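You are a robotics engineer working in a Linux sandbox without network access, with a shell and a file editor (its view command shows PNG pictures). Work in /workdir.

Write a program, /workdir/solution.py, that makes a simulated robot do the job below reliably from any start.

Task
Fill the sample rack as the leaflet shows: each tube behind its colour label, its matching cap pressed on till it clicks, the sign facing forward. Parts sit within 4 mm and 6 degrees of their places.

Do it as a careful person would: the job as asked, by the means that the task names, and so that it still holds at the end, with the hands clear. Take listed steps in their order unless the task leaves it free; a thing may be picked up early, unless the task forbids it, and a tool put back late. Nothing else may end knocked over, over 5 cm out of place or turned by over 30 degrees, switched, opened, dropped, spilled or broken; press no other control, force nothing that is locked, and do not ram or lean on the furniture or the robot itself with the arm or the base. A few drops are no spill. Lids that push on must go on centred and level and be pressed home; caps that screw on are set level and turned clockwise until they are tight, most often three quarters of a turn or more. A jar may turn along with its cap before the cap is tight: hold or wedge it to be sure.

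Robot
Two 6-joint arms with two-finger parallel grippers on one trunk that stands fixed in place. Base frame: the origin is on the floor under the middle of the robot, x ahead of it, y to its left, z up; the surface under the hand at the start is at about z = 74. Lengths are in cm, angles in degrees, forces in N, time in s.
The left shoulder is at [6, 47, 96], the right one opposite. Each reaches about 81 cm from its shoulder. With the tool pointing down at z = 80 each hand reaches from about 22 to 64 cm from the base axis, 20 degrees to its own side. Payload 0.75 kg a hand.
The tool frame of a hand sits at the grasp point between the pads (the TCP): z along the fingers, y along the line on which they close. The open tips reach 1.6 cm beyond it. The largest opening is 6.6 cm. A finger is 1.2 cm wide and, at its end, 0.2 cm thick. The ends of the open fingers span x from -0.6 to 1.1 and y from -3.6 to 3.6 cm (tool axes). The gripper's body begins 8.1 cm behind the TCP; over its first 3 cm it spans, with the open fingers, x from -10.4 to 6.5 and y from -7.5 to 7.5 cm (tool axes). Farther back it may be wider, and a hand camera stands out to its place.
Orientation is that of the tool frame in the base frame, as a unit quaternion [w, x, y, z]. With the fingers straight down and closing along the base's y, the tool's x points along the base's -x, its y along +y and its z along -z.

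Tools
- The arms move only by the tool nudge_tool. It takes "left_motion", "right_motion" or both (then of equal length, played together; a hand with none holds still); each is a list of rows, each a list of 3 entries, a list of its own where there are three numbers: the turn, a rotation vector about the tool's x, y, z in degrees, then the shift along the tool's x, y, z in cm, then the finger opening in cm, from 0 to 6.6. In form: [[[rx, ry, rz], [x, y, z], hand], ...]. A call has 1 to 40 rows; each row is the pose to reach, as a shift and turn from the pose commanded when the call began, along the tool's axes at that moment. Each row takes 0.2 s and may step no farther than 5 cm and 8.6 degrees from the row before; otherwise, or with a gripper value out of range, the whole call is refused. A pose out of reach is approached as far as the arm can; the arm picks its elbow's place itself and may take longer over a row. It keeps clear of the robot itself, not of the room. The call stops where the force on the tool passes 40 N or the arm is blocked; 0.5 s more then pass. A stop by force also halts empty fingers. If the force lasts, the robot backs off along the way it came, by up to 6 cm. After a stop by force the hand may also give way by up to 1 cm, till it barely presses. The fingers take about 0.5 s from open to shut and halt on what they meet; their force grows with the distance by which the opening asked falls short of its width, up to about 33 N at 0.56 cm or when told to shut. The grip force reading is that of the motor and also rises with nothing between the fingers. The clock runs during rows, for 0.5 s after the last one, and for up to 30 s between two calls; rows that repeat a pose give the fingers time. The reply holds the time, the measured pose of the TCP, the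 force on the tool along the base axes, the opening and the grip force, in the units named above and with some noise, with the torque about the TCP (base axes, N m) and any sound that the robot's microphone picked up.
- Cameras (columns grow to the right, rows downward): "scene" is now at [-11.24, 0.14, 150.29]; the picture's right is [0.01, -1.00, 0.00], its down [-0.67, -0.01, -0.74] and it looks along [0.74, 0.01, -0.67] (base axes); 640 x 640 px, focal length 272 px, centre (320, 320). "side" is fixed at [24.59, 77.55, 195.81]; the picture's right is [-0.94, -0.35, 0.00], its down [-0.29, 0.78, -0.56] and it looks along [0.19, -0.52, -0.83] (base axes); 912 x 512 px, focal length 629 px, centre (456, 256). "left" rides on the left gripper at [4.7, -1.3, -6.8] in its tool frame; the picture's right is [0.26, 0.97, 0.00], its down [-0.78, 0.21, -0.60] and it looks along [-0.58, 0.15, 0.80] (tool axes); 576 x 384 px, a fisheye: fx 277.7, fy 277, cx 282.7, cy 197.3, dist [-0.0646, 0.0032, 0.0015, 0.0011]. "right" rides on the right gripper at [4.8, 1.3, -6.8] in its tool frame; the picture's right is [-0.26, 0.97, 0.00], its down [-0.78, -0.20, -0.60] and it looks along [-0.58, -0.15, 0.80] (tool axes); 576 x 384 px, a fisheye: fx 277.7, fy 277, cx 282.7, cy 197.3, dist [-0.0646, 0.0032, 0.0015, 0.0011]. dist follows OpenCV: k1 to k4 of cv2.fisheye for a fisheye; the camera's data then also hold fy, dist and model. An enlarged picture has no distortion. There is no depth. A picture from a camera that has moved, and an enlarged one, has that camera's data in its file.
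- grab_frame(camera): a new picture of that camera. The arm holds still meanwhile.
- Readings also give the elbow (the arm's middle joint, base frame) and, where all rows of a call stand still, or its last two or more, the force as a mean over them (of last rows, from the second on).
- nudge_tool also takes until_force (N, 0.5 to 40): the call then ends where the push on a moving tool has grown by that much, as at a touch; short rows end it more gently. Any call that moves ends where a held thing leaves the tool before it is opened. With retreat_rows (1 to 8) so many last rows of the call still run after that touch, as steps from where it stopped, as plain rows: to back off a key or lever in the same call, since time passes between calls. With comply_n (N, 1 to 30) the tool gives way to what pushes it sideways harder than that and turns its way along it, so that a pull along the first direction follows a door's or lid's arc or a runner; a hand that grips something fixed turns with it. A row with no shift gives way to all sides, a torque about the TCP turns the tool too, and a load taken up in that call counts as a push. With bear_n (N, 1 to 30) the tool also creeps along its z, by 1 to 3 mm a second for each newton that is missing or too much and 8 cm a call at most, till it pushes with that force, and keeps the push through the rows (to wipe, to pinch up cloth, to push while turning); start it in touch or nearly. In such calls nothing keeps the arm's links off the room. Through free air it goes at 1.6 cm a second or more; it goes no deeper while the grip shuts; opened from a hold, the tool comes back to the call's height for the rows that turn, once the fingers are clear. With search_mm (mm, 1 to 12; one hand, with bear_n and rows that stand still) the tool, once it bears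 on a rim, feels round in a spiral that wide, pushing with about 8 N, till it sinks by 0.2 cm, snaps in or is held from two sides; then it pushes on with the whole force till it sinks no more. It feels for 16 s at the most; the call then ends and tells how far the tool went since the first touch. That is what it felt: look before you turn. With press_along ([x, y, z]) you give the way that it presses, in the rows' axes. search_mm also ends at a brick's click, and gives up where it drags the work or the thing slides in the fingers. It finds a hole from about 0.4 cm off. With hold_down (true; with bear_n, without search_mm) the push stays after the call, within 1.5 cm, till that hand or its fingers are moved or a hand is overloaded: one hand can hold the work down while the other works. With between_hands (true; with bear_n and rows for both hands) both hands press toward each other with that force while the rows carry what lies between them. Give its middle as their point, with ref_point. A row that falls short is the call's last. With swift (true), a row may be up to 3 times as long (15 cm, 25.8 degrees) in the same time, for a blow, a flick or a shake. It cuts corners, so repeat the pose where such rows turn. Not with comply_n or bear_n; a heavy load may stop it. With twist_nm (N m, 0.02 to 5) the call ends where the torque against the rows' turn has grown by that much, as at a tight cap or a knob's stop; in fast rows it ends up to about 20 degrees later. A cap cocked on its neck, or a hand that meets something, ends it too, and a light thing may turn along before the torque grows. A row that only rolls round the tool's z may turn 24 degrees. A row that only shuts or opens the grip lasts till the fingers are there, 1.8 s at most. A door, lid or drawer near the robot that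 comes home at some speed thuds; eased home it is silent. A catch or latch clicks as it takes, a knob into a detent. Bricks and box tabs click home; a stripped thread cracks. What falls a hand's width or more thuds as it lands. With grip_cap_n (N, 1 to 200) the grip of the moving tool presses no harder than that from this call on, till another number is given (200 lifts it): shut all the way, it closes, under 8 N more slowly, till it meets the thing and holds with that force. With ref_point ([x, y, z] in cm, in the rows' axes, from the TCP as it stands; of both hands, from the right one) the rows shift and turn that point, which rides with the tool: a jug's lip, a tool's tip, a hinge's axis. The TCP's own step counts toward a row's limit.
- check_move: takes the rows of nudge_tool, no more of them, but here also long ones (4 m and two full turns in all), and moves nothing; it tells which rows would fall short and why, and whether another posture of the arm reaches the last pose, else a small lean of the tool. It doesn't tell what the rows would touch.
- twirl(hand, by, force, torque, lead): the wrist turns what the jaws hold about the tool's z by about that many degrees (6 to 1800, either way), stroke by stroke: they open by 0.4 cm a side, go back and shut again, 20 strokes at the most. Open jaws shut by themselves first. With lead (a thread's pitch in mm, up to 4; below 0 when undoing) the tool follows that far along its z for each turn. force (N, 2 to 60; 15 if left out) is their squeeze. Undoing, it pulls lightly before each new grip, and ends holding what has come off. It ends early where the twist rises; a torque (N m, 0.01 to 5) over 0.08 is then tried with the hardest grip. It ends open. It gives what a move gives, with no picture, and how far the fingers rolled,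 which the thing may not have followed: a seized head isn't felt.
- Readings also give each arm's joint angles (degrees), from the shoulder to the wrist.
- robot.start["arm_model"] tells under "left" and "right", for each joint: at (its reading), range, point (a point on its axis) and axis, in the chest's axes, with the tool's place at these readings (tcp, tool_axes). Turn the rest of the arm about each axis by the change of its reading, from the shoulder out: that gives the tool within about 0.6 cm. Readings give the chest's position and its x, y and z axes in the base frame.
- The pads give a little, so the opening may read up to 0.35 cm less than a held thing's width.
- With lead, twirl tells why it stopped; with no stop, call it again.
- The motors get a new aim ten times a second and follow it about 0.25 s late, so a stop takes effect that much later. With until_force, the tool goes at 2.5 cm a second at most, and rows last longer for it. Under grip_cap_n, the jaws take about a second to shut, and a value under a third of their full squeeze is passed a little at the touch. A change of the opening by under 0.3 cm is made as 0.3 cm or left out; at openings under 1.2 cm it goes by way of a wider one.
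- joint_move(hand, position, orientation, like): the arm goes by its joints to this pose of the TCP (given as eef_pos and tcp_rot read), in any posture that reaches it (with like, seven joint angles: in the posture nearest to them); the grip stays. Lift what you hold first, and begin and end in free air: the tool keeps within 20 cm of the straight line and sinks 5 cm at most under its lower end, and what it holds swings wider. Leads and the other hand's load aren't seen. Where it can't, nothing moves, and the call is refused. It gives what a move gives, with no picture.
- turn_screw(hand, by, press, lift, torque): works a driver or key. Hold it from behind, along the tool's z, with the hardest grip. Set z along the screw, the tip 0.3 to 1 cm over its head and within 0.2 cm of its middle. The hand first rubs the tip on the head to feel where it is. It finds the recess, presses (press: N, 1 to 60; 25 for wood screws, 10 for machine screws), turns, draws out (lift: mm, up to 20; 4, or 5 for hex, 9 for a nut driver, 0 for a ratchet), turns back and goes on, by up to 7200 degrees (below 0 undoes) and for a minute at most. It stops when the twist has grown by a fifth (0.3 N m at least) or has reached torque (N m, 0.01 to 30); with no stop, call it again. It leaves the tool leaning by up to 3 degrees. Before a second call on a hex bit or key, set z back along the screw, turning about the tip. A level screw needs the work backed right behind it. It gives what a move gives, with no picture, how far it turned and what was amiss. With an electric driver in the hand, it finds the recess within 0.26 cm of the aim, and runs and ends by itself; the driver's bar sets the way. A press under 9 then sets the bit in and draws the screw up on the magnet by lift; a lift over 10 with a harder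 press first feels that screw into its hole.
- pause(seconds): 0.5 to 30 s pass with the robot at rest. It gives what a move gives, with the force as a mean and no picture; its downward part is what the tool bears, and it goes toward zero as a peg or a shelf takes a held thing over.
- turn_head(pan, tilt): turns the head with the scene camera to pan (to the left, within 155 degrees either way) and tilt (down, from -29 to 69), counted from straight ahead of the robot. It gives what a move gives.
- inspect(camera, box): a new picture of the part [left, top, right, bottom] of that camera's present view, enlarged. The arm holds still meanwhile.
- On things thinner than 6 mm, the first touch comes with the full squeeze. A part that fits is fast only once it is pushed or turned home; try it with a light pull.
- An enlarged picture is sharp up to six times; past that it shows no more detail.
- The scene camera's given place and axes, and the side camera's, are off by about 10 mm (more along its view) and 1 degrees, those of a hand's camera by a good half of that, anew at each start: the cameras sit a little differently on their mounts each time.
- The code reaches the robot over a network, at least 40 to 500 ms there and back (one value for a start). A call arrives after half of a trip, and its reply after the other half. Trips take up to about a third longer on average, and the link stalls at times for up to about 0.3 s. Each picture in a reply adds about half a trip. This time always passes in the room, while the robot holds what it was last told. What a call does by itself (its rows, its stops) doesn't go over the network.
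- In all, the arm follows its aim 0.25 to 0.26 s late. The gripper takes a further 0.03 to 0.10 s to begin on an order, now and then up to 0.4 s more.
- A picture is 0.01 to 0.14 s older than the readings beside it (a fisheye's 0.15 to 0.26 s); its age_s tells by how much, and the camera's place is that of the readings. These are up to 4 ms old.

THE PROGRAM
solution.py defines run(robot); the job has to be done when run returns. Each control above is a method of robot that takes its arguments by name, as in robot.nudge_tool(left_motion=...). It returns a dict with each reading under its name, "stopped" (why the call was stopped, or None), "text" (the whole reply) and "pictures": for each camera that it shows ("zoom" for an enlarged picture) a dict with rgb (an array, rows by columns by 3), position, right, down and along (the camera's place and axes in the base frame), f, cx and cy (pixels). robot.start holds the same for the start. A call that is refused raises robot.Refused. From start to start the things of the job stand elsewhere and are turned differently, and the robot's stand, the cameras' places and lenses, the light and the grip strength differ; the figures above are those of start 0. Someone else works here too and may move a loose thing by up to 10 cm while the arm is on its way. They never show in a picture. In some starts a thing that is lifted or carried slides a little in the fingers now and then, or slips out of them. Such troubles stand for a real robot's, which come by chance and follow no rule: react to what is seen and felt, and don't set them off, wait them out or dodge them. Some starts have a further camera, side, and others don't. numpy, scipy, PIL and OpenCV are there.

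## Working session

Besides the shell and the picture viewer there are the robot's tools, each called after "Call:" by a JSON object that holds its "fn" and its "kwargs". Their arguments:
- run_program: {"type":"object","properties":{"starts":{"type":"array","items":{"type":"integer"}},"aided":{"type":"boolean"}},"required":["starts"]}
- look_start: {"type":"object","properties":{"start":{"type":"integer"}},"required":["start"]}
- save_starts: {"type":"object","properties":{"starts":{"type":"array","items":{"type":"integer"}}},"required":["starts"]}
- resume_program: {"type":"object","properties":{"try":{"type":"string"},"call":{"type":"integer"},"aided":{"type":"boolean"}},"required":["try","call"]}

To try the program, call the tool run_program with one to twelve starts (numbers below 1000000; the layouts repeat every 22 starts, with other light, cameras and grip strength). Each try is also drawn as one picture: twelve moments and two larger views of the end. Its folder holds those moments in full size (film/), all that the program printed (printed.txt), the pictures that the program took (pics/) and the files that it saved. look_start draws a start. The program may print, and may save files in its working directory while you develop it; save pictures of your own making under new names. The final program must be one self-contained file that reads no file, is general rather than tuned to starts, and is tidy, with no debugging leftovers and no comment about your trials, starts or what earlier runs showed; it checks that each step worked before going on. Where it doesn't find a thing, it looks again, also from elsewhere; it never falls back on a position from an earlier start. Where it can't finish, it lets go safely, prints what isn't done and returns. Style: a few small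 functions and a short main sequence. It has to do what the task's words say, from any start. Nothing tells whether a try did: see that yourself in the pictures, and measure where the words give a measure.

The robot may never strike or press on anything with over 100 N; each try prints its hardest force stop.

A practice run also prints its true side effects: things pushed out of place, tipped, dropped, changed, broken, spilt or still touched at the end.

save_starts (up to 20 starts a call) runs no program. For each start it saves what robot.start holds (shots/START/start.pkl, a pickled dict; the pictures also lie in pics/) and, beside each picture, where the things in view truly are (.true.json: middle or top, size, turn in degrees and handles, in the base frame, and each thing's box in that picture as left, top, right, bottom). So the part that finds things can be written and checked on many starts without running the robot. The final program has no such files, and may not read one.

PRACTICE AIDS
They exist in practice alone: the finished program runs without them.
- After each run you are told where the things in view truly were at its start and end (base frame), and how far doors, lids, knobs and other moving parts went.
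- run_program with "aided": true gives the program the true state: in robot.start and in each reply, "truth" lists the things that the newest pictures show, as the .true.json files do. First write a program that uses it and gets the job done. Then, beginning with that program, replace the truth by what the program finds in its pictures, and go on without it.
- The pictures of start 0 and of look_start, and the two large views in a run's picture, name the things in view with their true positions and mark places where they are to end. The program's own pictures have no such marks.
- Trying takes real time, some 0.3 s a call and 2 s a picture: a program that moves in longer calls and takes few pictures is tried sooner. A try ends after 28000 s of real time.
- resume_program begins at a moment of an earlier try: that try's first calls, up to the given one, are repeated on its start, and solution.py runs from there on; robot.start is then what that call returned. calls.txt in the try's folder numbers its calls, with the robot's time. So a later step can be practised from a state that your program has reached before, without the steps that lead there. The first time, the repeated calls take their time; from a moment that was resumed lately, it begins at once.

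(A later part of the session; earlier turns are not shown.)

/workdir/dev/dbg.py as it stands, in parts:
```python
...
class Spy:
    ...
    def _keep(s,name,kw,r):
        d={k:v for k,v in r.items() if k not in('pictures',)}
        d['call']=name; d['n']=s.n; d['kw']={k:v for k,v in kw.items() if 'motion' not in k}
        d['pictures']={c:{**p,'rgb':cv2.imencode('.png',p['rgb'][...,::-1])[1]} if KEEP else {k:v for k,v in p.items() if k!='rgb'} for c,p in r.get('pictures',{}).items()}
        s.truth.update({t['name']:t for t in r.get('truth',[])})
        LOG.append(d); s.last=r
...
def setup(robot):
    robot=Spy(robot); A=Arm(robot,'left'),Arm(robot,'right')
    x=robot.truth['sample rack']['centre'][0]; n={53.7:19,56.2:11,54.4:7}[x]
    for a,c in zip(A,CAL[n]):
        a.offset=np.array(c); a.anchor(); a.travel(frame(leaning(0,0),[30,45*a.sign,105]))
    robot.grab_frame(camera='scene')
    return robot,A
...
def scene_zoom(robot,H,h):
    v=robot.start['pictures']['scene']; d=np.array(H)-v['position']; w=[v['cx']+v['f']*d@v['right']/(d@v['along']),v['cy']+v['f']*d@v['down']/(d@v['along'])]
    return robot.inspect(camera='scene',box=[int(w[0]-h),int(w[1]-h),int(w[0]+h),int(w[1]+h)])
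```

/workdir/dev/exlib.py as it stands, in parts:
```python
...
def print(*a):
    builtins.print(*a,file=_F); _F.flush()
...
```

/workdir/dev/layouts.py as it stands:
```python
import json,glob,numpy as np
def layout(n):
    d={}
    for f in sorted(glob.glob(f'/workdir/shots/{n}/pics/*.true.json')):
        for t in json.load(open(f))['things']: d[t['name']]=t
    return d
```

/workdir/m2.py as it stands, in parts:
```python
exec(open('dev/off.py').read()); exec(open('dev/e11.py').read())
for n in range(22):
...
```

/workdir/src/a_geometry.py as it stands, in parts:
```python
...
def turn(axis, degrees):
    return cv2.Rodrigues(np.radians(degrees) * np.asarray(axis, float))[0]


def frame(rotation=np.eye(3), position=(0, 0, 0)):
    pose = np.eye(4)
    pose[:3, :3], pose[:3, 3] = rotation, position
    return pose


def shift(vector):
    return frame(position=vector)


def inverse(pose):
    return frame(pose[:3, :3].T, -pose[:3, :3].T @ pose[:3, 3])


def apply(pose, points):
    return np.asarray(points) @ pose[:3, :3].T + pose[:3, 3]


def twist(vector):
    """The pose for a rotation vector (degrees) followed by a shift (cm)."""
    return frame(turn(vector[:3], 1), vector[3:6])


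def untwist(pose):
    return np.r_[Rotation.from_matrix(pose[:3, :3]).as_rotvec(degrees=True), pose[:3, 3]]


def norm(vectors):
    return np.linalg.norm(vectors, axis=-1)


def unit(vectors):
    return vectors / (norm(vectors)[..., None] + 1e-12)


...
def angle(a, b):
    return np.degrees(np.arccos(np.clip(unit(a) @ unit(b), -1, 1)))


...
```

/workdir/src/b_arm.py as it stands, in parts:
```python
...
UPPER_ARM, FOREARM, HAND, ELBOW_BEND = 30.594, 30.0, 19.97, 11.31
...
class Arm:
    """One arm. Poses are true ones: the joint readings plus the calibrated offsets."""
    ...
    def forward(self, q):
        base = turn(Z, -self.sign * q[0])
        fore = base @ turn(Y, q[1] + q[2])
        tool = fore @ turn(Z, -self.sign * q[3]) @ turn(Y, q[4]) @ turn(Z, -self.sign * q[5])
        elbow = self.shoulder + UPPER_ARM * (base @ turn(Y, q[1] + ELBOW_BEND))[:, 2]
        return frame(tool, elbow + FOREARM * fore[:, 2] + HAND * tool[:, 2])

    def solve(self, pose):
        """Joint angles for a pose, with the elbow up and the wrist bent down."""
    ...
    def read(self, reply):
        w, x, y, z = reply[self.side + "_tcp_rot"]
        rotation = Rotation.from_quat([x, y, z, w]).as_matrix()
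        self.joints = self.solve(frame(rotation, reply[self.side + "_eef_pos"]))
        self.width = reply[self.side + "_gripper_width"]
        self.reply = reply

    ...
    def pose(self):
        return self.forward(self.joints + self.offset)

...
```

View /workdir/v/m.png

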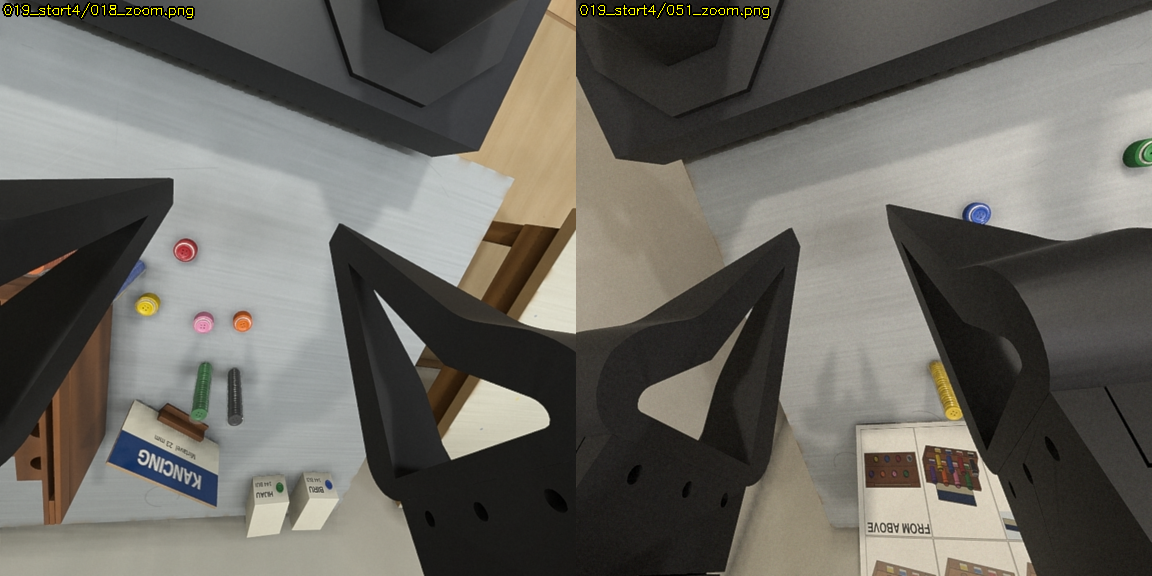

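```bash
cd /workdir && cat > src/c_things.py <<'EOF'


# ---------------------------------------------------------------- the things and their outlines

TABLE = 74.0
COLOURS = ["green", "pink", "orange", "purple", "black", "red", "blue", "yellow"]
WOOD, DARK, LIGHT = len(COLOURS) + np.arange(3)

# The rack's frame: x to the right, y to the back, z up from the table. Back row first.
RACK_PROFILE = np.array([(0, -7.3, 0), (0, -7.3, 3.6), (0, -1.3, 3.6), (0, -1.3, 6.8),
                         (0, 5.4, 6.8), (0, 5.4, 11.8), (0, 7.3, 11.8), (0, 7.3, 0)])
RACK_BLOCKS = np.array([[(-15, y, 0), (15, 7.3, z)] for _, y, z in RACK_PROFILE[1:6:2]])
HOLES = np.array([(x + 6.5 * i, y, z) for x, y, z in ((-8.125, 1.9, 6.8), (-11.375, -4.5, 3.6)) for i in range(4)])
LABELS = np.array([(x, -1.3, 5.4) if z > 5 else (x, -7.3, 2.2) for x, _, z in HOLES])
HOLE_RADIUS, HOLE_DEPTH = 1.39, 2.6
SLOT, SLOT_HALF, SLOT_DEPTH = np.array([0, 6.35, 11.8]), np.array([10.15, 0.35, 0]), 1.8


def edge(start, end, inward, layer, count=None):
    """Rows of a point, its edge's direction, the way inward, and the picture layer that is high there."""
    start, end = np.array(start, float), np.array(end, float)
    count = count or int(norm(end - start) / 0.6) + 1
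    points = start + np.outer((np.arange(count) + 0.5) / count, end - start)
    return np.c_[points, np.tile(np.r_[unit(end - start), unit(np.array(inward)), layer], (count, 1))]


def arc(centre, radius, layer, first=0, last=360, count=28):
    angles = np.radians(first + (np.arange(count) + 0.5) / count * (last - first))
    outward = np.c_[np.cos(angles), np.sin(angles), 0 * angles]
    return np.c_[centre + radius * outward, np.cross(Z, outward), -outward, np.full(count, layer)]


def rectangle(centre, across, up, layer):
    return np.vstack([edge(centre + a - b, centre + a + b, -a, layer)
                      for a, b in ((across, up), (-across, up), (up, across), (-up, across))])


def crosses(blocks, starts, ends):
    """Which straight lines pass through any of these boxes."""
    limits = (blocks[:, :, None] + [[[0.03]], [[-0.03]]] - starts) / (ends - starts + 1e-9)
    return (limits.min(1).max(2).clip(0) < limits.max(1).min(2).clip(None, 1)).any(0)


def rack_outline(eye):
    faces, rims, marks = [-Y, Z, -Y, Z, -Y, Z, Y], [], []
    for i, (start, end) in enumerate(zip(RACK_PROFILE, RACK_PROFILE[1:])):
        sides = [(start + 15 * side, end + 15 * side, side) for side in (X, -X)]
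        for a, b, other in sides + [(end - 15 * X, end + 15 * X, faces[(i + 1) % 7])] * (i in (0, 2, 4, 5)):
            if (eye - a) @ faces[i] * ((eye - a) @ other) < 0:
                rims.append(edge(a, b, -faces[i] - other, WOOD))
    rims = np.vstack(rims)
    outside = rims[:, :3] - 0.15 * rims[:, 6:9]
    rims = rims[~crosses(RACK_BLOCKS, outside, 2 * outside - eye)]
    for hole, label in zip(HOLES, LABELS):
        marks += [arc(hole, HOLE_RADIUS, DARK)] * int(angle(eye - hole, Z) < 78)
        marks += [rectangle(label, 1.83 * X, 1.2 * Z, LIGHT)] * int(angle(eye - label, -Y) < 78)
    edges = np.vstack([rims, rectangle(SLOT, SLOT_HALF * X, SLOT_HALF * Y, DARK)] + marks)
    return edges[~crosses(RACK_BLOCKS, edges[:, :3], eye)]


def finger_outline(opening):
    inner, outer, root, back = np.array(FINGER) + opening / 2 * Y
    edges = np.vstack([edge(inner, root, X + Y, DARK, 24), edge(outer + 0.147 * Y, back, -X - Y, DARK, 20),
                       edge(outer, inner, Y - Z, DARK, 4)])
    return np.vstack([edges, edges * [1, -1, 1, 1, -1, 1, 1, -1, 1, 1]])


FINGER = [(-0.18, 0, 1.51), (0.83, 0, 1.51), (-0.78, 0, -3), (1.5, 1.34, -1.5)]
EOF
cat > src/d_view.py <<'EOF'


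# ---------------------------------------------------------------- pictures

TABLE_GRID = np.array([(x, y, TABLE) for x in np.arange(24, 72, 1.5) for y in np.arange(-48, 49, 1.5)])
CONTRASTS = np.array([[0.2, -0.4, -1], [-0.5, -0.35, -0.15], [0, 0.4, 0.6]])


def camera_pose(picture):
    axes = np.array([picture["right"], picture["down"], picture["along"]]).T
    return frame(Rotation.from_matrix(axes).as_matrix(), picture["position"])


def blur(image, sigma):
    return cv2.GaussianBlur(image, (0, 0), sigma)


def sample(image, pixels):
    flat = np.float32(pixels).reshape(-1, 2)
    padded = np.resize(flat, (len(flat) // 512 + 1, 512, 2))
    values = cv2.remap(image, padded, None, cv2.INTER_LINEAR, borderMode=cv2.BORDER_REPLICATE)
    return values.reshape(-1, *image.shape[2:])[:len(flat)].reshape(pixels.shape[:-1] + image.shape[2:])


class View:
    """An enlarged picture, its camera's true pose, and the hand that stands in it, if any."""

    def __init__(self, picture, pose, hand=None, opening=0):
        self.pose, self.hand, self.opening = pose, hand, opening
        self.focal, self.centre = picture["f"], np.array([picture["cx"], picture["cy"]]) - 0.5
        self.size = np.array(picture["rgb"].shape[1::-1])
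        rgb = blur(np.float32(picture["rgb"]), 0.7)
        self.rgb = rgb / self.white(rgb)
        self.layers = np.dstack([colour_likeness(self.rgb),
                                 np.float32(self.rgb @ CONTRASTS.T) / (blur(self.rgb.mean(2), 3)[..., None] + 0.06)])

    def white(self, rgb):
        """The colour of the bare table."""
        seen = TABLE_GRID[self.sees(TABLE_GRID)]
        colours = sample(rgb, self.pixels(seen)) if len(seen) > 30 else rgb[::8, ::8].reshape(-1, 3)
        ranked = colours[np.argsort(colours.min(1))]
        return np.median(ranked[int(0.6 * len(ranked)):int(0.9 * len(ranked))], 0)

    @property
    def eye(self):
        return self.pose[:3, 3]

    def pixels(self, points):
        local = apply(inverse(self.pose), points)
        return local[..., :2] / np.maximum(local[..., 2:], 1e-3) * self.focal + self.centre

    def sees(self, points, border=2):
        """Which points lie in the picture and not behind a finger."""
        pixels = self.pixels(points)
        seen = ((pixels > border) & (pixels < self.size - 1 - border)).all(-1)
        if self.hand is not None:
            eye = apply(inverse(self.hand), self.eye)
            ray = apply(inverse(self.hand), points) - eye
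            for x, tip in ((1.3, 1.0), (0.9, 1.9), (-0.4, 1.8), (-0.9, -0.5)):
                share = (x - eye[0]) / np.minimum(ray[..., 0], -1e-6)
                y, z = eye[1] + share * ray[..., 1], eye[2] + share * ray[..., 2]
                seen &= (share > 1) | (z > tip) | (abs(y) < self.opening / 2 - 0.15)
        return seen

    def trace(self, outline, pose, border):
        """The visible edges of an outline at a pose, with their pixels and inward normals."""
        edges = outline(apply(inverse(pose), self.eye))
        edges = edges[self.sees(apply(pose, edges[:, :3]), border)]
        pixels, ahead, inside = (self.pixels(apply(pose, edges[:, :3] + 0.01 * step))
                                 for step in (0, edges[:, 3:6], edges[:, 6:9]))
        normals = unit(ahead - pixels)[:, ::-1] * [-1, 1]
        return edges, pixels, normals * np.sign((normals * (inside - pixels)).sum(1))[:, None]

    def profiles(self, edges, pixels, normals, steps):
        """Each edge's layer along its normal."""
        spots = pixels[:, None] + steps[:, None] * normals[:, None]
        values = np.zeros(spots.shape[:2])
        for layer in set(edges[:, 9]):
            rows, image = edges[:, 9] == layer, np.ascontiguousarray(self.layers[..., int(layer)])
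            values[rows] = np.mean([sample(image, spots[rows] + aside * normals[rows, None, ::-1] * [-1, 1])
                                    for aside in (-1, 0, 1)], 0)
        return values

    def match(self, outline, pose, pivot, reach):
        """For each edge point: how far off the picture's edge lies, how clear it is, and how a twist moves it."""
        edges, pixels, normals = self.trace(outline, pose, reach + 2)
        steps = np.arange(-reach - 1.5, reach + 1.6, 0.5)
        values = self.profiles(edges, pixels, normals, steps)
        rise, steps = values[:, 4:] - values[:, :-4], steps[2:-2]
        best = np.argmax(np.minimum(rise, 0.6 + 0.2 * rise) * (1 - 0.3 * (steps / reach) ** 2), 1)
        best = best.clip(1, len(steps) - 2)
        before, peak, after = (rise[np.arange(len(rise)), best + i] for i in (-1, 0, 1))
        offsets = steps[best] + np.clip((before - after) / np.minimum(before - 2 * peak + after, -1e-6), -1, 1) / 4
        points = apply(inverse(pivot) @ pose, edges[:, :3])
        slopes = [((self.pixels(apply(pivot @ twist(1e-3 * way), points)) - pixels) * normals).sum(1) * 1e3
                  for way in np.eye(6)]
        return np.c_[offsets, np.clip(peak / 0.3 - 0.3, 0, 1), np.transpose(slopes)]


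def fit(views, outline, guess, spread, pivot=np.eye(4), reaches=(10, 6, 4, 3, 2, 2)):
    """Moves a pose till its outline lies on the pictures' edges; `spread` is how far it may twist about `pivot`.

    Gives the pose, the share of the outline that was found, and the twist's information matrix.
    """
    prior, total = np.diag(1 / (np.array(spread, float) + 1e-4) ** 2), np.zeros(6)
    for reach in reaches:
        place = guess @ pivot @ twist(total)
        found = np.vstack([view.match(outline, place @ inverse(pivot), place, reach) for view in views])
        offsets, clear, slopes, step = found[:, 0], found[:, 1], found[:, 2:], np.zeros(6)
        for width in np.maximum(reach / np.arange(2, 7), 0.5):
            weights = clear / (1 + ((offsets - slopes @ step) / width) ** 2) ** 2
            information = slopes.T @ (slopes * weights[:, None])
            step = np.linalg.solve(information + prior, slopes.T @ (weights * offsets) - prior @ total)
        total = untwist(twist(total) @ twist(step))
    support = np.sum((clear > 0.3) & (abs(offsets - slopes @ step) < reach / 2)) / max(len(found), 20)
    return guess @ pivot @ twist(total) @ inverse(pivot), support, information


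def align(view, outline, guess, pivot, ranges, sigma):
    """The pose, among a grid of twists about `pivot`, whose outline best meets the picture's edges."""
    edges, _, normals = view.trace(outline, guess, -20)
    twists = np.array(list(itertools.product(*ranges)), float)
    rotations = Rotation.from_rotvec(twists[:, :3], degrees=True).as_matrix()
    points = apply(inverse(pivot), edges[:, :3]) @ rotations.transpose(0, 2, 1) + twists[:, None, 3:]
    pixels, scores = view.pixels(apply(guess @ pivot, points)), np.zeros(len(twists))
    for layer in set(edges[:, 9]):
        rows, image = edges[:, 9] == layer, blur(view.layers[..., int(layer)], sigma)
        inner, outer = (sample(image, pixels[:, rows] + way * normals[rows]) for way in (sigma, -sigma))
        scores += np.clip(inner - outer, -0.15, 0.4).sum(1)
    return guess @ pivot @ twist(twists[scores.argmax()]) @ inverse(pivot)


def span(limit, step):
    return step * np.arange(-round(limit / step), round(limit / step) + 1)


def colour_likeness(rgb):
    return np.zeros(rgb.shape[:2] + (8,), np.float32)
EOF
cat > dev/off.py <<'EOF'
import sys,pickle,types,glob,json,time,warnings; sys.path.insert(0,'/workdir/dev'); warnings.simplefilter('ignore')
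from layouts import layout
exec(''.join(open(f).read() for f in sorted(glob.glob('/workdir/src/*.py'))))
np.set_printoptions(precision=2,suppress=True,linewidth=220)
_r=types.SimpleNamespace(start=pickle.load(open('/workdir/shots/0/start.pkl','rb')))
L,R=Arm(_r,'left'),Arm(_r,'right')
def about(p,R): return shift(p)@frame(R)@shift(-np.array(p))
def load(run):
    """log entries that have a picture (after the start), with rgb and the last readings"""
    run=run if '/' in run else '/workdir/runs/'+run
    log=pickle.load(open(run+'/log.pkl','rb')); files=[f for f in sorted(glob.glob(run+'/pics/*.png'),key=lambda f:int(f.split('/')[-1].split('_')[0])) if '/000_' not in f]
    out=[]; last=log[0]; truth={}
    for e in log:
        if 'left_eef_pos' in e: last=e
        truth={**truth,**{t['name']:t for t in e.get('truth',[])}}
        if e['n'] and e['pictures']:
            f=files[len(out)]; p=dict(next(iter(e['pictures'].values()))); p['rgb']=cv2.imread(f)[...,::-1]
            out.append(dict(pic=p,camera=e['kw'].get('camera'),call=e['call'],box=e['kw'].get('box'),reply=last,truth=truth,n=e['n'],file=f))
    return log,out
def tpose(t): return frame(turn(Z,t['yaw']),[*t['centre'][:2],t['foot_top_z'][0]])
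def sketch(v,outline,pose,k=1,col=(0,255,0),im=None):
    if im is None: im=cv2.resize(np.uint8(np.clip(v.rgb[...,::-1]*190,0,255)),None,fx=k,fy=k)
    for u in v.trace(outline,pose,0)[1]: cv2.circle(im,tuple(np.round(((u+.5)*k-.5)*8).astype(int)),6,col,-1,cv2.LINE_AA,3)
    return im
def tile(ims,cols,w,f='/workdir/v/m.png'):
    ims=[cv2.resize(i,(w,w*i.shape[0]//i.shape[1]),interpolation=cv2.INTER_AREA) for i in ims]; ims+=[ims[0]*0]*(-len(ims)%cols)
    cv2.imwrite(f,np.vstack([np.hstack(ims[i:i+cols]) for i in range(0,len(ims),cols)]))
EOF
cat > m4.py <<'EOF'
exec(open('dev/off.py').read())
out={}
for run in sorted(glob.glob('runs/019_*')):
    log,P=load(run); K=tpose(P[0]['truth']['sample rack'])
    for arm in (L,R):
        arm.read(log[0]); M0=inverse(arm.pose)@camera_pose(log[0]['pictures'][arm.side]); t=time.time()
        Q=[p for p in P if p['camera']==arm.side and p['call']=='inspect']; fs=[]; ms=[]
        for p in Q[:3]:
            w=p['reply'][arm.side+'_gripper_width']; v=View(p['pic'],camera_pose(p['pic'])); T=v.pose@inverse(M0); o=lambda eye: finger_outline(w)
            T=align(v,o,T,np.eye(4),[[0],[0],[0],span(1,.1),span(.8,.1),span(1.5,.15)],2)
            T,s,H=fit([v],o,T,[1,1,1,1,1,1]); m=inverse(T)@v.pose; fs.append(s); ms.append(untwist(inverse(M0)@m))
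            out[run,arm.side,'f',w]=(p,m,s)
        M=M0@twist(ms[-1]); rs=[]
        for i,p in enumerate(Q[3:]):
            tool=camera_pose(p['pic'])@inverse(M0); v=View(p['pic'],tool@M,tool,6.6); piv=inverse(K)@v.pose
            T=align(v,rack_outline,K,piv,[span(7,.7),span(7,.7),span(6,1.5),[0],[0],[0]],1.5)
            T,s,H=fit([v],rack_outline,T,[5,5,5,3,3,3],reaches=(12,8,5,3,2,2)); rs.append(s)
            out[run,arm.side,'r',i]=(arm.solve(tool),inverse(v.pose)@T,s,H,M0,K)
        print(run[-7:],arm.side[0],np.array(fs),np.array(ms).mean(0),np.array(ms).std(0),np.array(rs),round(time.time()-t,1))
pickle.dump(out,open('cal.pkl','wb'))
EOF
python3 m4.py
```

```text
_start0 l [0.56 0.81 0.81] [ 0.27 -0.32  0.16  0.29 -0.3   1.35] [0.23 0.32 0.16 0.07 0.12 0.66] [0.87 0.79 0.86 0.92 0.87 0.86 0.89 0.85] 2.6
_start0 r [0.73 0.8  0.94] [ 0.23  1.    0.19  0.09 -0.67 -0.42] [0.17 1.26 0.28 0.22 0.13 0.86] [0.8  0.85 0.89 0.88 0.85 0.92 0.92 0.83] 2.4
_start1 l [0.72 0.8  0.86] [-0.58 -0.71 -0.02 -0.11  0.03  0.53] [0.26 1.01 0.09 0.15 0.06 0.39] [0.51 0.96 0.88 1.   0.88 1.   0.96 0.89] 1.6
_start1 r [0.66 0.82 0.78] [ 0.04  0.35  0.45 -0.19  0.1   1.12] [0.19 0.8  0.08 0.12 0.15 0.64] [0.91 0.77 0.9  0.87 0.88 0.92 0.96 0.91] 2.4
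start10 l [0.71 0.82 0.81] [-0.7  -0.56  0.14  0.11 -0.11  0.91] [0.25 1.08 0.22 0.16 0.06 0.39] [0.9  0.75 0.96 0.91 0.92 0.92 0.81 0.88] 2.4
start10 r [0.73 0.84 0.8 ] [-0.31 -0.51  0.44 -0.08  0.65  0.82] [0.11 0.95 0.12 0.15 0.08 0.28] [0.79 0.85 0.86 0.86 0.92 0.84 0.95 0.84] 2.4
start13 l [0.76 0.83 0.84] [ 0.03 -0.69 -0.14 -0.09  0.75 -0.12] [0.08 1.18 0.21 0.21 0.05 0.18] [0.92 0.97 0.97 0.96 0.95 0.96 0.96 0.97] 2.1
start13 r [0.55 0.81 1.  ] [-0.12  0.19 -0.48 -0.4  -0.24  0.14] [0.28 0.63 0.14 0.13 0.13 0.74] [0.78 0.93 0.89 0.66 0.89 0.95 0.96 0.82] 1.3
start16 l [0.71 0.8  0.86] [ 0.58 -0.64 -0.38 -0.1   0.14  0.29] [0.09 0.95 0.09 0.14 0.13 0.56] [0.72 0.83 0.9  0.8  0.95 0.73 0.91 0.95] 1.3
start16 r [0.61 0.79 0.9 ] [ 0.47  0.56 -0.22 -0.17 -0.49  0.5 ] [0.26 0.66 0.14 0.13 0.06 0.5 ] [0.91 0.86 0.87 0.86 0.96 0.87 1.   0.98] 2.3
start17 l [0.57 0.75 0.95] [ 0.67 -0.49 -0.19  0.52 -0.82  0.22] [0.37 0.65 0.19 0.14 0.08 0.77] [0.67 0.81 0.76 0.76 0.74 0.82 0.78 0.73] 2.4
start17 r [0.66 0.8  0.96] [-0.03  0.74  0.09 -0.27  0.17 -0.5 ] [0.15 0.81 0.28 0.16 0.08 0.42] [0.89 0.82 0.88 0.97 0.92 0.62 0.92 0.89] 2.4
start20 l [0.61 0.79 0.99] [ 0.39 -1.   -0.06  0.17 -0.69  0.17] [0.32 1.01 0.08 0.19 0.11 0.83] [0.53 0.9  0.81 0.83 0.96 0.86 0.96 0.92] 1.5
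start20 r [0.71 0.8  0.83] [-0.17  0.67  0.3   0.03  0.14  0.58] [0.19 0.97 0.06 0.15 0.09 0.44] [0.91 0.85 0.89 0.87 0.95 0.92 0.89 0.92] 2.4
_start4 l [0.59 0.79 0.82] [-0.42  0.49 -0.27  0.52  0.3   0.99] [0.46 0.53 0.74 0.09 0.16 0.83] [0.96 0.72 0.94 1.   0.9  0.96 0.91 0.8 ] 1.6
_start4 r [0.68 0.81 0.91] [ 0.08  0.6  -0.11 -0.1  -0.11  0.08] [0.15 0.81 0.12 0.14 0.12 0.59] [0.86 0.89 0.84 0.86 0.8  0.8  0.91 0.77] 2.4
_start5 l [0.71 0.78 0.8 ] [ 0.09 -1.1  -0.45 -0.29 -0.33 -0.13] [0.29 0.84 0.08 0.13 0.07 0.55] [0.82 0.94 0.88 0.93 0.81 0.96 0.87 0.85] 2.3
_start5 r [0.71 0.78 0.79] [-0.14  0.    0.54  0.03  0.16  1.12] [0.23 0.85 0.05 0.13 0.08 0.38] [0.87 0.84 0.92 0.91 0.88 0.86 0.85 0.83] 2.3
_start9 l [0.56 0.8  0.98] [ 0.24 -0.64 -0.36  0.59 -0.06  0.05] [0.2  0.65 0.11 0.14 0.17 0.91] [0.83 0.85 0.89 0.91 0.8  0.92 0.84 0.87] 2.3
_start9 r [0.67 0.8  0.88] [-0.04  1.    0.53  0.03 -0.35  0.22] [0.36 0.88 0.27 0.14 0.08 0.54] [0.71 0.92 0.84 0.96 0.9  0.84 0.85 0.86] 2.1
```

```bash
cd /workdir && cat > m5.py <<'EOF'
exec(open('dev/off.py').read())
D=pickle.load(open('cal.pkl','rb')); runs=sorted({k[0] for k in D}); A={'left':L,'right':R}
NOISE=np.array([.1,.1,.1,.05,.05,.05])
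def rack_res(arm,dq,mount,K,obs):
    out=[]
    for q,T,s,H,M0,_ in obs:
        if s<.6: continue
        cam=arm.forward(q+dq)@M0@twist(mount); C=np.linalg.inv(H+1e-3*np.eye(6))*4+np.diag(NOISE**2)
        out.append(np.linalg.solve(np.linalg.cholesky(C),untwist(inverse(cam@T)@K)))
    return np.concatenate(out)
X0={}
for run in runs:
    O={s:[D[run,s,'r',i] for i in range(8)] for s in A}; K=O['left'][0][5]
    def res(x):
        Kx=K@twist([0,0,x[24],x[25],x[26],0])
        return np.concatenate([rack_res(A[s],x[12*i:12*i+6],x[12*i+6:12*i+12],Kx,O[s]) for i,s in enumerate(A)]+[x[:24]/np.tile([1.5,.5,.5,3,2,1,.6,.6,.6,.4,.4,1.2],2)])
    r=least_squares(res,np.zeros(27),loss='soft_l1'); x=r.x; sd=np.sqrt(np.diag(np.linalg.inv(r.jac.T@r.jac)))
    print(run[-7:],x[:6],x[6:12],x[12:18],x[18:24],x[24:],round(np.sqrt(np.mean(r.fun**2)),2))
    for i,s in enumerate(A): X0[run,s]=(x[12*i+6:12*i+12],np.linalg.inv(r.jac.T@r.jac)[12*i+6:12*i+12,12*i+6:12*i+12],O[s][0][4])
print(sd)
pickle.dump(X0,open('cal2.pkl','wb'))
EOF
python3 m5.py
cat > m6.py <<'EOF'
exec(open('dev/off.py').read())
D=pickle.load(open('cal.pkl','rb')); X0=pickle.load(open('cal2.pkl','rb')); keys=list(X0)
def lines(g,w):
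    a0,a1,b0,b1=g.reshape(4,3)+w/2*Y; t=b0*[1,0,1]+a0*Y
    e=np.vstack([edge(a0,a1,X+Y,DARK,24),edge(b0,b1,-X-Y,DARK,20),edge(t,a0,Y-Z,DARK,4)])
    return np.vstack([e,e*[1,-1,1,1,-1,1,1,-1,1,1]])
g=np.array([-.18,0,1.51,-.78,0,-3,.83,.147,1.51,1.5,1.34,-1.5]); g0=g.copy(); Xs=np.array([X0[k][0] for k in keys])
V=[(keys.index(k[:2]),k[3],View(v[0]['pic'],np.eye(4))) for k,v in D.items() if k[2]=='f']
for i,w,v in V: v.pose=X0[keys[i]][2]@twist(Xs[i])
W=[np.linalg.inv(np.linalg.cholesky(X0[k][1])) for k in keys]
from scipy.sparse import lil_matrix
for reach in (14,8,5,3,2):
    O=[]
    for i,w,v in V:
        v.pose=X0[keys[i]][2]@twist(Xs[i]); o=lambda e: lines(g,w); E,u,n=v.trace(o,np.eye(4),-1e9); ok=v.sees(E[:,:3],reach+2)
        m=v.match(o,np.eye(4),np.eye(4),reach); idx=np.flatnonzero(ok)[m[:,1]>.5]; O.append((i,w,v,idx,u[idx]+n[idx]*m[m[:,1]>.5,:1],n[idx]))
    def res(x):
        out=[(x[:12]-g0)*[1,300,1,1,1,300,1,1,1,1,1,300],[(x[2]-x[8])*30]]+[W[i]@(x[12+6*i:18+6*i]-X0[k][0])*.8 for i,k in enumerate(keys)]
        for i,w,v,idx,u,n in O:
            v.pose=X0[keys[i]][2]@twist(x[12+6*i:18+6*i]); out.append(((v.pixels(lines(x[:12],w)[idx,:3])-u)*n).sum(1)*.5)
        return np.concatenate(out)
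    x=np.r_[g,Xs.ravel()]; S=np.zeros((len(res(x)),len(x))); S[:,:12]=1; own=np.r_[[-1]*13,np.repeat(np.arange(20),6),np.concatenate([[o[0]]*len(o[3]) for o in O])]
    for i in range(20): S[own==i,12+6*i:18+6*i]=1
    r=least_squares(res,x,loss='cauchy',f_scale=max(reach/8,.5),jac_sparsity=S,x_scale='jac',max_nfev=30); g=r.x[:12]; Xs=r.x[12:].reshape(-1,6)
    print(reach,np.round(g,3).tolist(),np.median(abs(r.fun[133:]))*2,np.mean(abs(r.fun[133:])<.35))
d=Xs-np.array([X0[k][0] for k in keys]); print(d.mean(0),d.std(0),Xs.std(0))
tile([sketch(v,lambda e: lines(g,w),np.eye(4))[130:450] for i,w,v in V[:6]],3,576)
EOF
time python3 m6.py
```

```text
_start0 [-2.1  -0.34  0.21  4.04  2.46  0.17] [-0.23  0.3   0.09  0.16 -0.47  0.86] [-0.68 -0.07 -0.06  1.88  1.12 -1.33] [ 0.15  0.14 -0.37  0.25 -0.84 -0.84] [ 1.21 -0.49 -0.36] 0.94
_start1 [ 1.42  0.22 -0.55 -1.35 -2.33  0.49] [-0.61  0.14 -0.04 -0.31 -0.01  0.32] [ 0.28  0.13 -0.01 -3.08  0.99 -4.12] [ 0.23  0.81 -0.03 -0.22  0.22  0.66] [-1.22  0.23 -0.95] 0.7
start10 [ 0.1   0.27 -0.17 -2.91  2.74  2.39] [-0.8   0.18 -0.33  0.02  0.01  0.79] [ 1.19 -0.32 -0.03 -1.03 -1.19 -0.36] [-0.11 -0.29 -0.43  0.01  0.37  0.85] [ 0.73 -0.78  0.16] 0.82
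start13 [-1.2  -0.23  0.01  2.64  1.43 -2.19] [ 0.36 -0.6   0.09  0.    0.68 -0.23] [ 0.27  0.07 -0.11 -0.54  0.74  0.73] [-0.16 -0.78 -0.03 -0.28 -0.07 -0.6 ] [0.05 0.21 0.03] 0.8
start16 [ 0.26 -0.08  0.13 -0.95 -0.42  0.94] [ 0.84  0.06 -0.25 -0.11  0.28 -0.14] [ 0.15  0.02  0.03  0.24 -0.96  2.37] [ 0.53 -0.63  0.09 -0.01 -0.31  0.06] [0.55 0.19 0.24] 0.45
start17 [ 1.27  0.06 -0.24 -1.69 -1.8  -1.61] [ 0.01  0.21  0.72  0.29 -0.88 -0.62] [-2.29 -0.28  0.16  3.24  2.39  2.09] [-0.3  -0.07  0.49 -0.1  -0.06 -0.67] [-1.08  0.65  0.09] 7.13
start20 [-0.21  0.19 -0.23  0.72 -0.88 -0.35] [ 0.02 -0.11  0.03  0.15 -0.53 -0.61] [ 0.11  0.08 -0.05 -0.69 -0.82 -3.28] [-0.34  0.33 -0.26  0.13 -0.03  0.25] [-0.21  0.32 -0.07] 0.64
_start4 [ 0.66 -0.12 -0.02 -2.44  1.92  2.96] [-0.06  0.38 -0.26  0.32  0.44  0.42] [-0.07 -0.08  0.48  0.46  1.1   0.26] [-0.23 -0.29 -0.1   0.07  0.02 -0.42] [ 0.08 -0.5   0.14] 1.42
_start5 [ 0.86 -0.23 -0.03 -0.25 -2.02 -0.66] [-0.5  -0.63 -0.   -0.43 -0.64 -0.33] [-1.06 -0.34  0.15  0.38  1.37  3.04] [-0.4  -0.54  0.09  0.22 -0.12  0.91] [-0.43  0.73  0.29] 0.7
_start9 [ 0.13 -0.01 -0.19 -2.25  1.05  0.04] [ 0.11 -0.17 -0.22  0.31 -0.08 -0.69] [ 0.93 -0.01  0.14 -0.73 -2.61  1.79] [-0.62  0.07  0.52  0.25 -0.34 -0.14] [ 0.52 -0.65  0.17] 0.57
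[0.12 0.16 0.14 0.05 0.09 0.57 0.18 0.36 0.45 0.15 0.14 0.12 0.11 0.16 0.16 0.05 0.07 0.76 0.15 0.44 0.6  0.14 0.13 0.11 0.21 0.11 0.1 ]
14 [-0.143, 0.013, 1.513, -1.465, 0.335, -3.0, 0.879, 0.168, 1.521, 1.531, 1.407, -1.497] 0.24848506530118272 0.8963028169014085
8 [-0.091, 0.008, 1.521, -1.642, 0.431, -3.0, 0.886, 0.187, 1.53, 1.53, 1.451, -1.492] 0.14731561020257605 0.9691314963376352
5 [-0.083, 0.006, 1.509, -1.669, 0.446, -3.0, 0.888, 0.192, 1.523, 1.527, 1.471, -1.5] 0.13337498453080787 0.9771219001047852
3 [-0.079, 0.005, 1.504, -1.677, 0.45, -3.0, 0.89, 0.194, 1.518, 1.523, 1.483, -1.5] 0.12612140812145095 0.9824807288016818
2 [-0.077, 0.004, 1.499, -1.681, 0.451, -3.0, 0.893, 0.193, 1.511, 1.52, 1.489, -1.5] 0.12094101317548055 0.9850955637383834
[ 0.02 -0.03  0.01  0.01  0.05 -0.1 ] [0.11 0.23 0.48 0.07 0.14 0.11] [0.42 0.45 0.4  0.25 0.42 0.56]
real	0m24.246s
user	0m23.698s
sys	0m0.716s
```

```bash
cd /workdir && python3 - <<'EOF'
s=open('src/c_things.py').read()
a=s.index('def finger_outline')
s=s[:a]+'''def finger_outline(opening):
    low, inner_root, high, outer_root = FINGER_CORNERS + opening / 2 * Y
    edges = np.vstack([edge(low, inner_root, X + Y, DARK, 24), edge(high, outer_root, -X - Y, DARK, 20),
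                       edge(low + X, low, Y - Z, DARK, 4)])
    return np.vstack([edges, edges * [1, -1, 1, 1, -1, 1, 1, -1, 1, 1]])
'''
s=s.replace("SLOT, SLOT_HALF","FINGER_CORNERS = np.array([(-0.08, 0, 1.5), (-1.68, 0.45, -3), (0.89, 0.19, 1.51), (1.52, 1.49, -1.5)])\nSLOT, SLOT_HALF",1)
open('src/c_things.py','w').write(s)
s=open('m4.py').read().replace("out[run,arm.side,'f',w]=(p,m,s)","out[run,arm.side,'f',w]=(p,m,s,H)")
open('m4.py','w').write(s)
EOF
python3 m4.py | cut -c1-112 | head -8
cat > m5.py <<'EOF'
exec(open('dev/off.py').read())
D=pickle.load(open('cal.pkl','rb')); runs=sorted({k[0] for k in D}); A={'left':L,'right':R}
NOISE=np.array([.1,.1,.1,.05,.05,.05])
def white(H,noise): return np.linalg.inv(np.linalg.cholesky(np.linalg.inv(H+1e-3*np.eye(6))+np.diag(noise**2)))
O={(r,s):[(q,T,white(H,NOISE),M0,K) for q,T,sup,H,M0,K in (D[r,s,'r',i] for i in range(8)) if sup>.7] for r in runs for s in A}
F={(r,s):[(v[1],white(v[3]*4,NOISE*.2)) for k,v in D.items() if k[:3]==(r,s,'f')] for r in runs for s in A}
def true(arm,q,dq,g):
    a,b=np.sin(np.radians([q[1]+ELBOW_BEND,q[1]+q[2]])); T=arm.forward(q); t=(turn(Z,-arm.sign*q[0]).T@T[:3,2])[0]
    T=arm.forward(q+dq+[0,g[0]*a+g[1]*b,g[2]*b+g[3]*t,0,g[4]*t,0]); T[:3,3]+=g[5]*T[:3,2]+g[6]*Z; return T
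def res(x,run,g,tight):
    out=[x[:24]/np.tile([1.5,.3,.3,3,2,2,.5,.5,.5,.35,.4,.8],2),x[24:]*([3,20,20] if tight else 0)]
    for i,s in enumerate(A):
        dq,mount=x[12*i:12*i+6],x[12*i+6:12*i+12]
        for q,T,W,M0,K in O[run,s]: out.append(W@untwist(inverse(true(A[s],q,dq,g)@M0@twist(mount)@T)@K@twist([0,0,*x[24:],0])))
        for m,W in F[run,s]: out.append(W@untwist(m@inverse(M0@twist(mount))))
    return np.concatenate(out)
def solve(g,tight,show=False):
    J=[];E=[]
    for run in runs:
        r=least_squares(res,np.zeros(27),args=(run,g,tight),loss='soft_l1',f_scale=1.5); x=r.x
        if show: print(run[-7:],x[:6],x[6:12],x[12:18],x[18:24],x[24:],round(np.median(abs(r.fun)),2),round(abs(r.fun).max(),1))
        w=1/(1+(r.fun/1.5)**2)**.25
        Jg=np.array([(res(x,run,g+e*1e-3,tight)-r.fun)*1e3 for e in np.eye(7)]).T*w[:,None]; Jx=np.array([(res(x+e*1e-3,run,g,tight)-r.fun)*1e3 for e in np.eye(27)]).T*w[:,None]
        J.append(Jg-Jx@np.linalg.lstsq(Jx,Jg)[0]); E.append(r.fun*w)
    J=np.vstack(J);E=np.concatenate(E); print('cost',E@E,len(E),np.sqrt(np.diag(np.linalg.inv(J.T@J)))); return g-np.linalg.lstsq(J,E)[0]
g=np.zeros(7); solve(g,False,True)
for i in range(3): g=solve(g,True); print(g)
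solve(g,False,True)
EOF
time python3 m5.py
```

```text
_start0 l [1.   0.99 0.98] [ 0.09  0.32  0.18  0.19 -0.29  0.86] [0.13 0.06 0.04 0.01 0.   0.09] [0.87 0.79 0.87
_start0 r [0.76 1.   1.  ] [ 0.17 -0.19  0.16  0.36 -0.66 -1.03] [0.12 0.25 0.15 0.05 0.01 0.05] [0.81 0.84 0.9 
_start1 l [1. 1. 1.] [-0.94  0.15  0.07 -0.29 -0.02  0.17] [0.13 0.03 0.02 0.01 0.02 0.01] [0.53 0.96 0.89 1.   
_start1 r [0.97 1.   0.99] [-0.02  0.3   0.47 -0.16  0.16  0.6 ] [0.07 0.13 0.07 0.02 0.01 0.03] [0.9  0.77 0.9 
start10 l [0.99 1.   1.  ] [-0.91 -0.11  0.28  0.02 -0.14  0.59] [0.12 0.11 0.07 0.01 0.01 0.02] [0.9  0.75 0.96
start10 r [1.   1.   0.99] [-0.18 -0.85  0.23 -0.    0.68  0.56] [0.05 0.06 0.01 0.01 0.01 0.02] [0.79 0.85 0.86
start13 l [0.99 1.   1.  ] [ 0.05 -0.39  0.16 -0.16  0.73 -0.3 ] [0.05 0.05 0.05 0.   0.01 0.02] [0.93 0.97 0.97
start13 r [1. 1. 1.] [-0.28 -0.62 -0.6  -0.27 -0.22 -0.45] [0.13 0.08 0.03 0.01 0.01 0.11] [0.79 0.93 0.89 0.66 
_start0 [-1.94 -0.17  0.07  4.05  2.51  0.4 ] [-0.08  0.2   0.2   0.21 -0.3   0.8 ] [-0.69  0.14 -0.13  1.85  1.15 -1.94] [ 0.14 -0.34  0.24  0.39 -0.65 -1.07] [ 1.1  -0.37 -0.45] 0.63 5.9
_start1 [ 1.5   0.38 -0.6  -1.32 -2.35  0.76] [-0.78  0.07  0.09 -0.27  0.    0.17] [ 0.33  0.16  0.01 -3.06  1.   -4.71] [ 0.1   0.47  0.41 -0.19  0.17  0.59] [-1.16  0.14 -0.93] 0.43 2.4
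start10 [ 0.23  0.23 -0.13 -2.9   2.83  3.34] [-0.93 -0.25  0.32  0.04 -0.14  0.58] [ 1.45  0.01 -0.1  -1.07 -1.19 -0.95] [-0.11 -0.77  0.22 -0.02  0.69  0.57] [ 0.82 -0.86 -0.12] 0.54 4.6
start13 [-1.26 -0.14  0.09  2.63  1.39 -2.14] [ 0.25 -0.53  0.2  -0.13  0.76 -0.3 ] [ 0.29 -0.05 -0.1  -0.53  0.73  1.33] [-0.19 -0.44 -0.62 -0.3  -0.19 -0.54] [ 0.16  0.23 -0.01] 0.49 5.4
start16 [ 0.19 -0.11  0.19 -0.88 -0.44  0.77] [ 0.71  0.16 -0.32 -0.27  0.19 -0.18] [ 0.19 -0.12  0.11  0.26 -0.95  2.88] [ 0.36 -0.43 -0.29  0.01 -0.51  0.06] [0.53 0.12 0.28] 0.39 3.9
start17 [ 1.49 -0.01 -0.26 -1.72 -1.78 -2.98] [ 0.19  0.83 -0.43  0.29 -0.86 -0.49] [-2.43 -0.18  0.33  3.32  2.42  2.99] [-0.22  0.36 -0.14 -0.19  0.15 -0.89] [-1.4   0.91 -0.08] 0.71 8.9
start20 [-0.24 -0.06 -0.11  0.7  -0.91 -0.21] [ 0.02  0.    0.11 -0.01 -0.71 -0.46] [ 0.02  0.25 -0.1  -0.65 -0.84 -4.18] [-0.33 -0.03  0.24  0.18  0.13  0.2 ] [-0.08  0.37 -0.11] 0.47 6.7
_start4 [ 0.66  0.05 -0.06 -2.41  1.92  2.36] [-0.22  0.66 -0.8   0.48  0.45  0.26] [ 0.12 -0.05  0.3   0.4   1.14  0.6 ] [-0.22 -0.25 -0.21  0.07 -0.12 -0.4 ] [ 0.07 -0.6   0.32] 0.5 20.7
_start5 [ 0.81  0.1  -0.21 -0.26 -1.97 -0.97] [-0.48 -0.46 -0.38 -0.44 -0.41 -0.59] [-0.91 -0.   -0.02  0.35  1.39  2.76] [-0.31 -0.68  0.53  0.17  0.15  0.8 ] [-0.34  0.61  0.22] 0.62 3.3
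_start9 [ 0.28  0.19 -0.34 -2.28  1.12  0.11] [ 0.13 -0.37 -0.27  0.56  0.03 -0.76] [ 0.93  0.03  0.06 -0.75 -2.55  1.52] [-0.69 -0.13  0.81  0.27 -0.43 -0.23] [ 0.37 -0.6   0.14] 0.54 2.5
cost 1038.9748184763055 1560 [0.03 0.08 0.08 0.05 0.06 0.04 0.04]
cost 1257.7021400480016 1560 [0.03 0.07 0.07 0.05 0.06 0.03 0.04]
[ 0.01 -0.16  0.07 -0.15  0.11  0.04 -0.  ]
cost 1242.212078209565 1560 [0.03 0.07 0.07 0.05 0.06 0.03 0.04]
[ 0.02 -0.19  0.09 -0.18  0.13  0.05 -0.  ]
cost 1242.0596232801104 1560 [0.03 0.07 0.07 0.05 0.06 0.03 0.04]
[ 0.02 -0.2   0.09 -0.18  0.14  0.06 -0.  ]
_start0 [-1.95 -0.14  0.18  4.04  2.43  0.38] [-0.08  0.19  0.2   0.21 -0.3   0.8 ] [-0.68  0.24 -0.08  1.85  1.09 -1.94] [ 0.13 -0.34  0.24  0.39 -0.66 -1.07] [ 1.1  -0.39 -0.45] 0.63 5.5
_start1 [ 1.52  0.44 -0.52 -1.35 -2.4   0.79] [-0.78  0.09  0.09 -0.28  0.    0.17] [ 0.37  0.25  0.06 -3.08  0.93 -4.66] [ 0.1   0.46  0.41 -0.19  0.17  0.59] [-1.15  0.13 -0.91] 0.47 2.5
start10 [ 0.23  0.29 -0.07 -2.9   2.76  3.34] [-0.92 -0.23  0.33  0.04 -0.14  0.58] [ 1.44  0.11 -0.05 -1.06 -1.26 -0.98] [-0.11 -0.76  0.22 -0.02  0.69  0.57] [ 0.84 -0.87 -0.1 ] 0.55 4.6
start13 [-1.27 -0.08  0.17  2.64  1.32 -2.15] [ 0.26 -0.54  0.21 -0.13  0.76 -0.3 ] [ 0.29  0.04 -0.08 -0.53  0.68  1.34] [-0.18 -0.44 -0.62 -0.3  -0.19 -0.54] [ 0.17  0.23 -0.02] 0.48 5.2
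start16 [ 0.19 -0.05  0.28 -0.89 -0.52  0.78] [ 0.72  0.16 -0.32 -0.27  0.19 -0.18] [ 0.21 -0.06  0.17  0.26 -1.01  2.9 ] [ 0.36 -0.44 -0.29  0.01 -0.51  0.06] [0.52 0.12 0.28] 0.39 3.9
start17 [ 1.49  0.06 -0.18 -1.74 -1.86 -2.97] [ 0.19  0.82 -0.42  0.29 -0.86 -0.49] [-2.42 -0.13  0.41  3.3   2.35  2.98] [-0.24  0.34 -0.14 -0.19  0.15 -0.89] [-1.41  0.91 -0.07] 0.64 8.9
start20 [-0.22 -0.02 -0.01  0.67 -1.   -0.18] [ 0.02  0.02  0.11 -0.01 -0.71 -0.46] [ 0.04  0.3  -0.01 -0.67 -0.92 -4.12] [-0.32 -0.03  0.24  0.18  0.13  0.2 ] [-0.09  0.36 -0.1 ] 0.5 6.7
_start4 [ 0.68  0.13 -0.   -2.44  1.86  2.4 ] [-0.21  0.67 -0.8   0.48  0.45  0.25] [0.12 0.04 0.38 0.38 1.05 0.64] [-0.22 -0.25 -0.22  0.07 -0.12 -0.4 ] [ 0.06 -0.59  0.31] 0.47 20.7
_start5 [ 0.83  0.19 -0.14 -0.27 -2.04 -0.97] [-0.49 -0.46 -0.39 -0.44 -0.41 -0.59] [-0.91  0.02  0.09  0.34  1.3   2.77] [-0.3  -0.69  0.52  0.17  0.15  0.8 ] [-0.36  0.63  0.22] 0.61 3.2
_start9 [ 0.26  0.23 -0.26 -2.27  1.05  0.1 ] [ 0.13 -0.4  -0.27  0.56  0.03 -0.76] [ 0.93  0.1   0.12 -0.75 -2.62  1.5 ] [-0.7  -0.11  0.81  0.26 -0.43 -0.24] [ 0.37 -0.61  0.13] 0.57 2.5
cost 1025.176422570302 1560 [0.03 0.08 0.08 0.05 0.06 0.04 0.04]
real	1m55.820s
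user	1m56.310s
sys	0m0.068s
```

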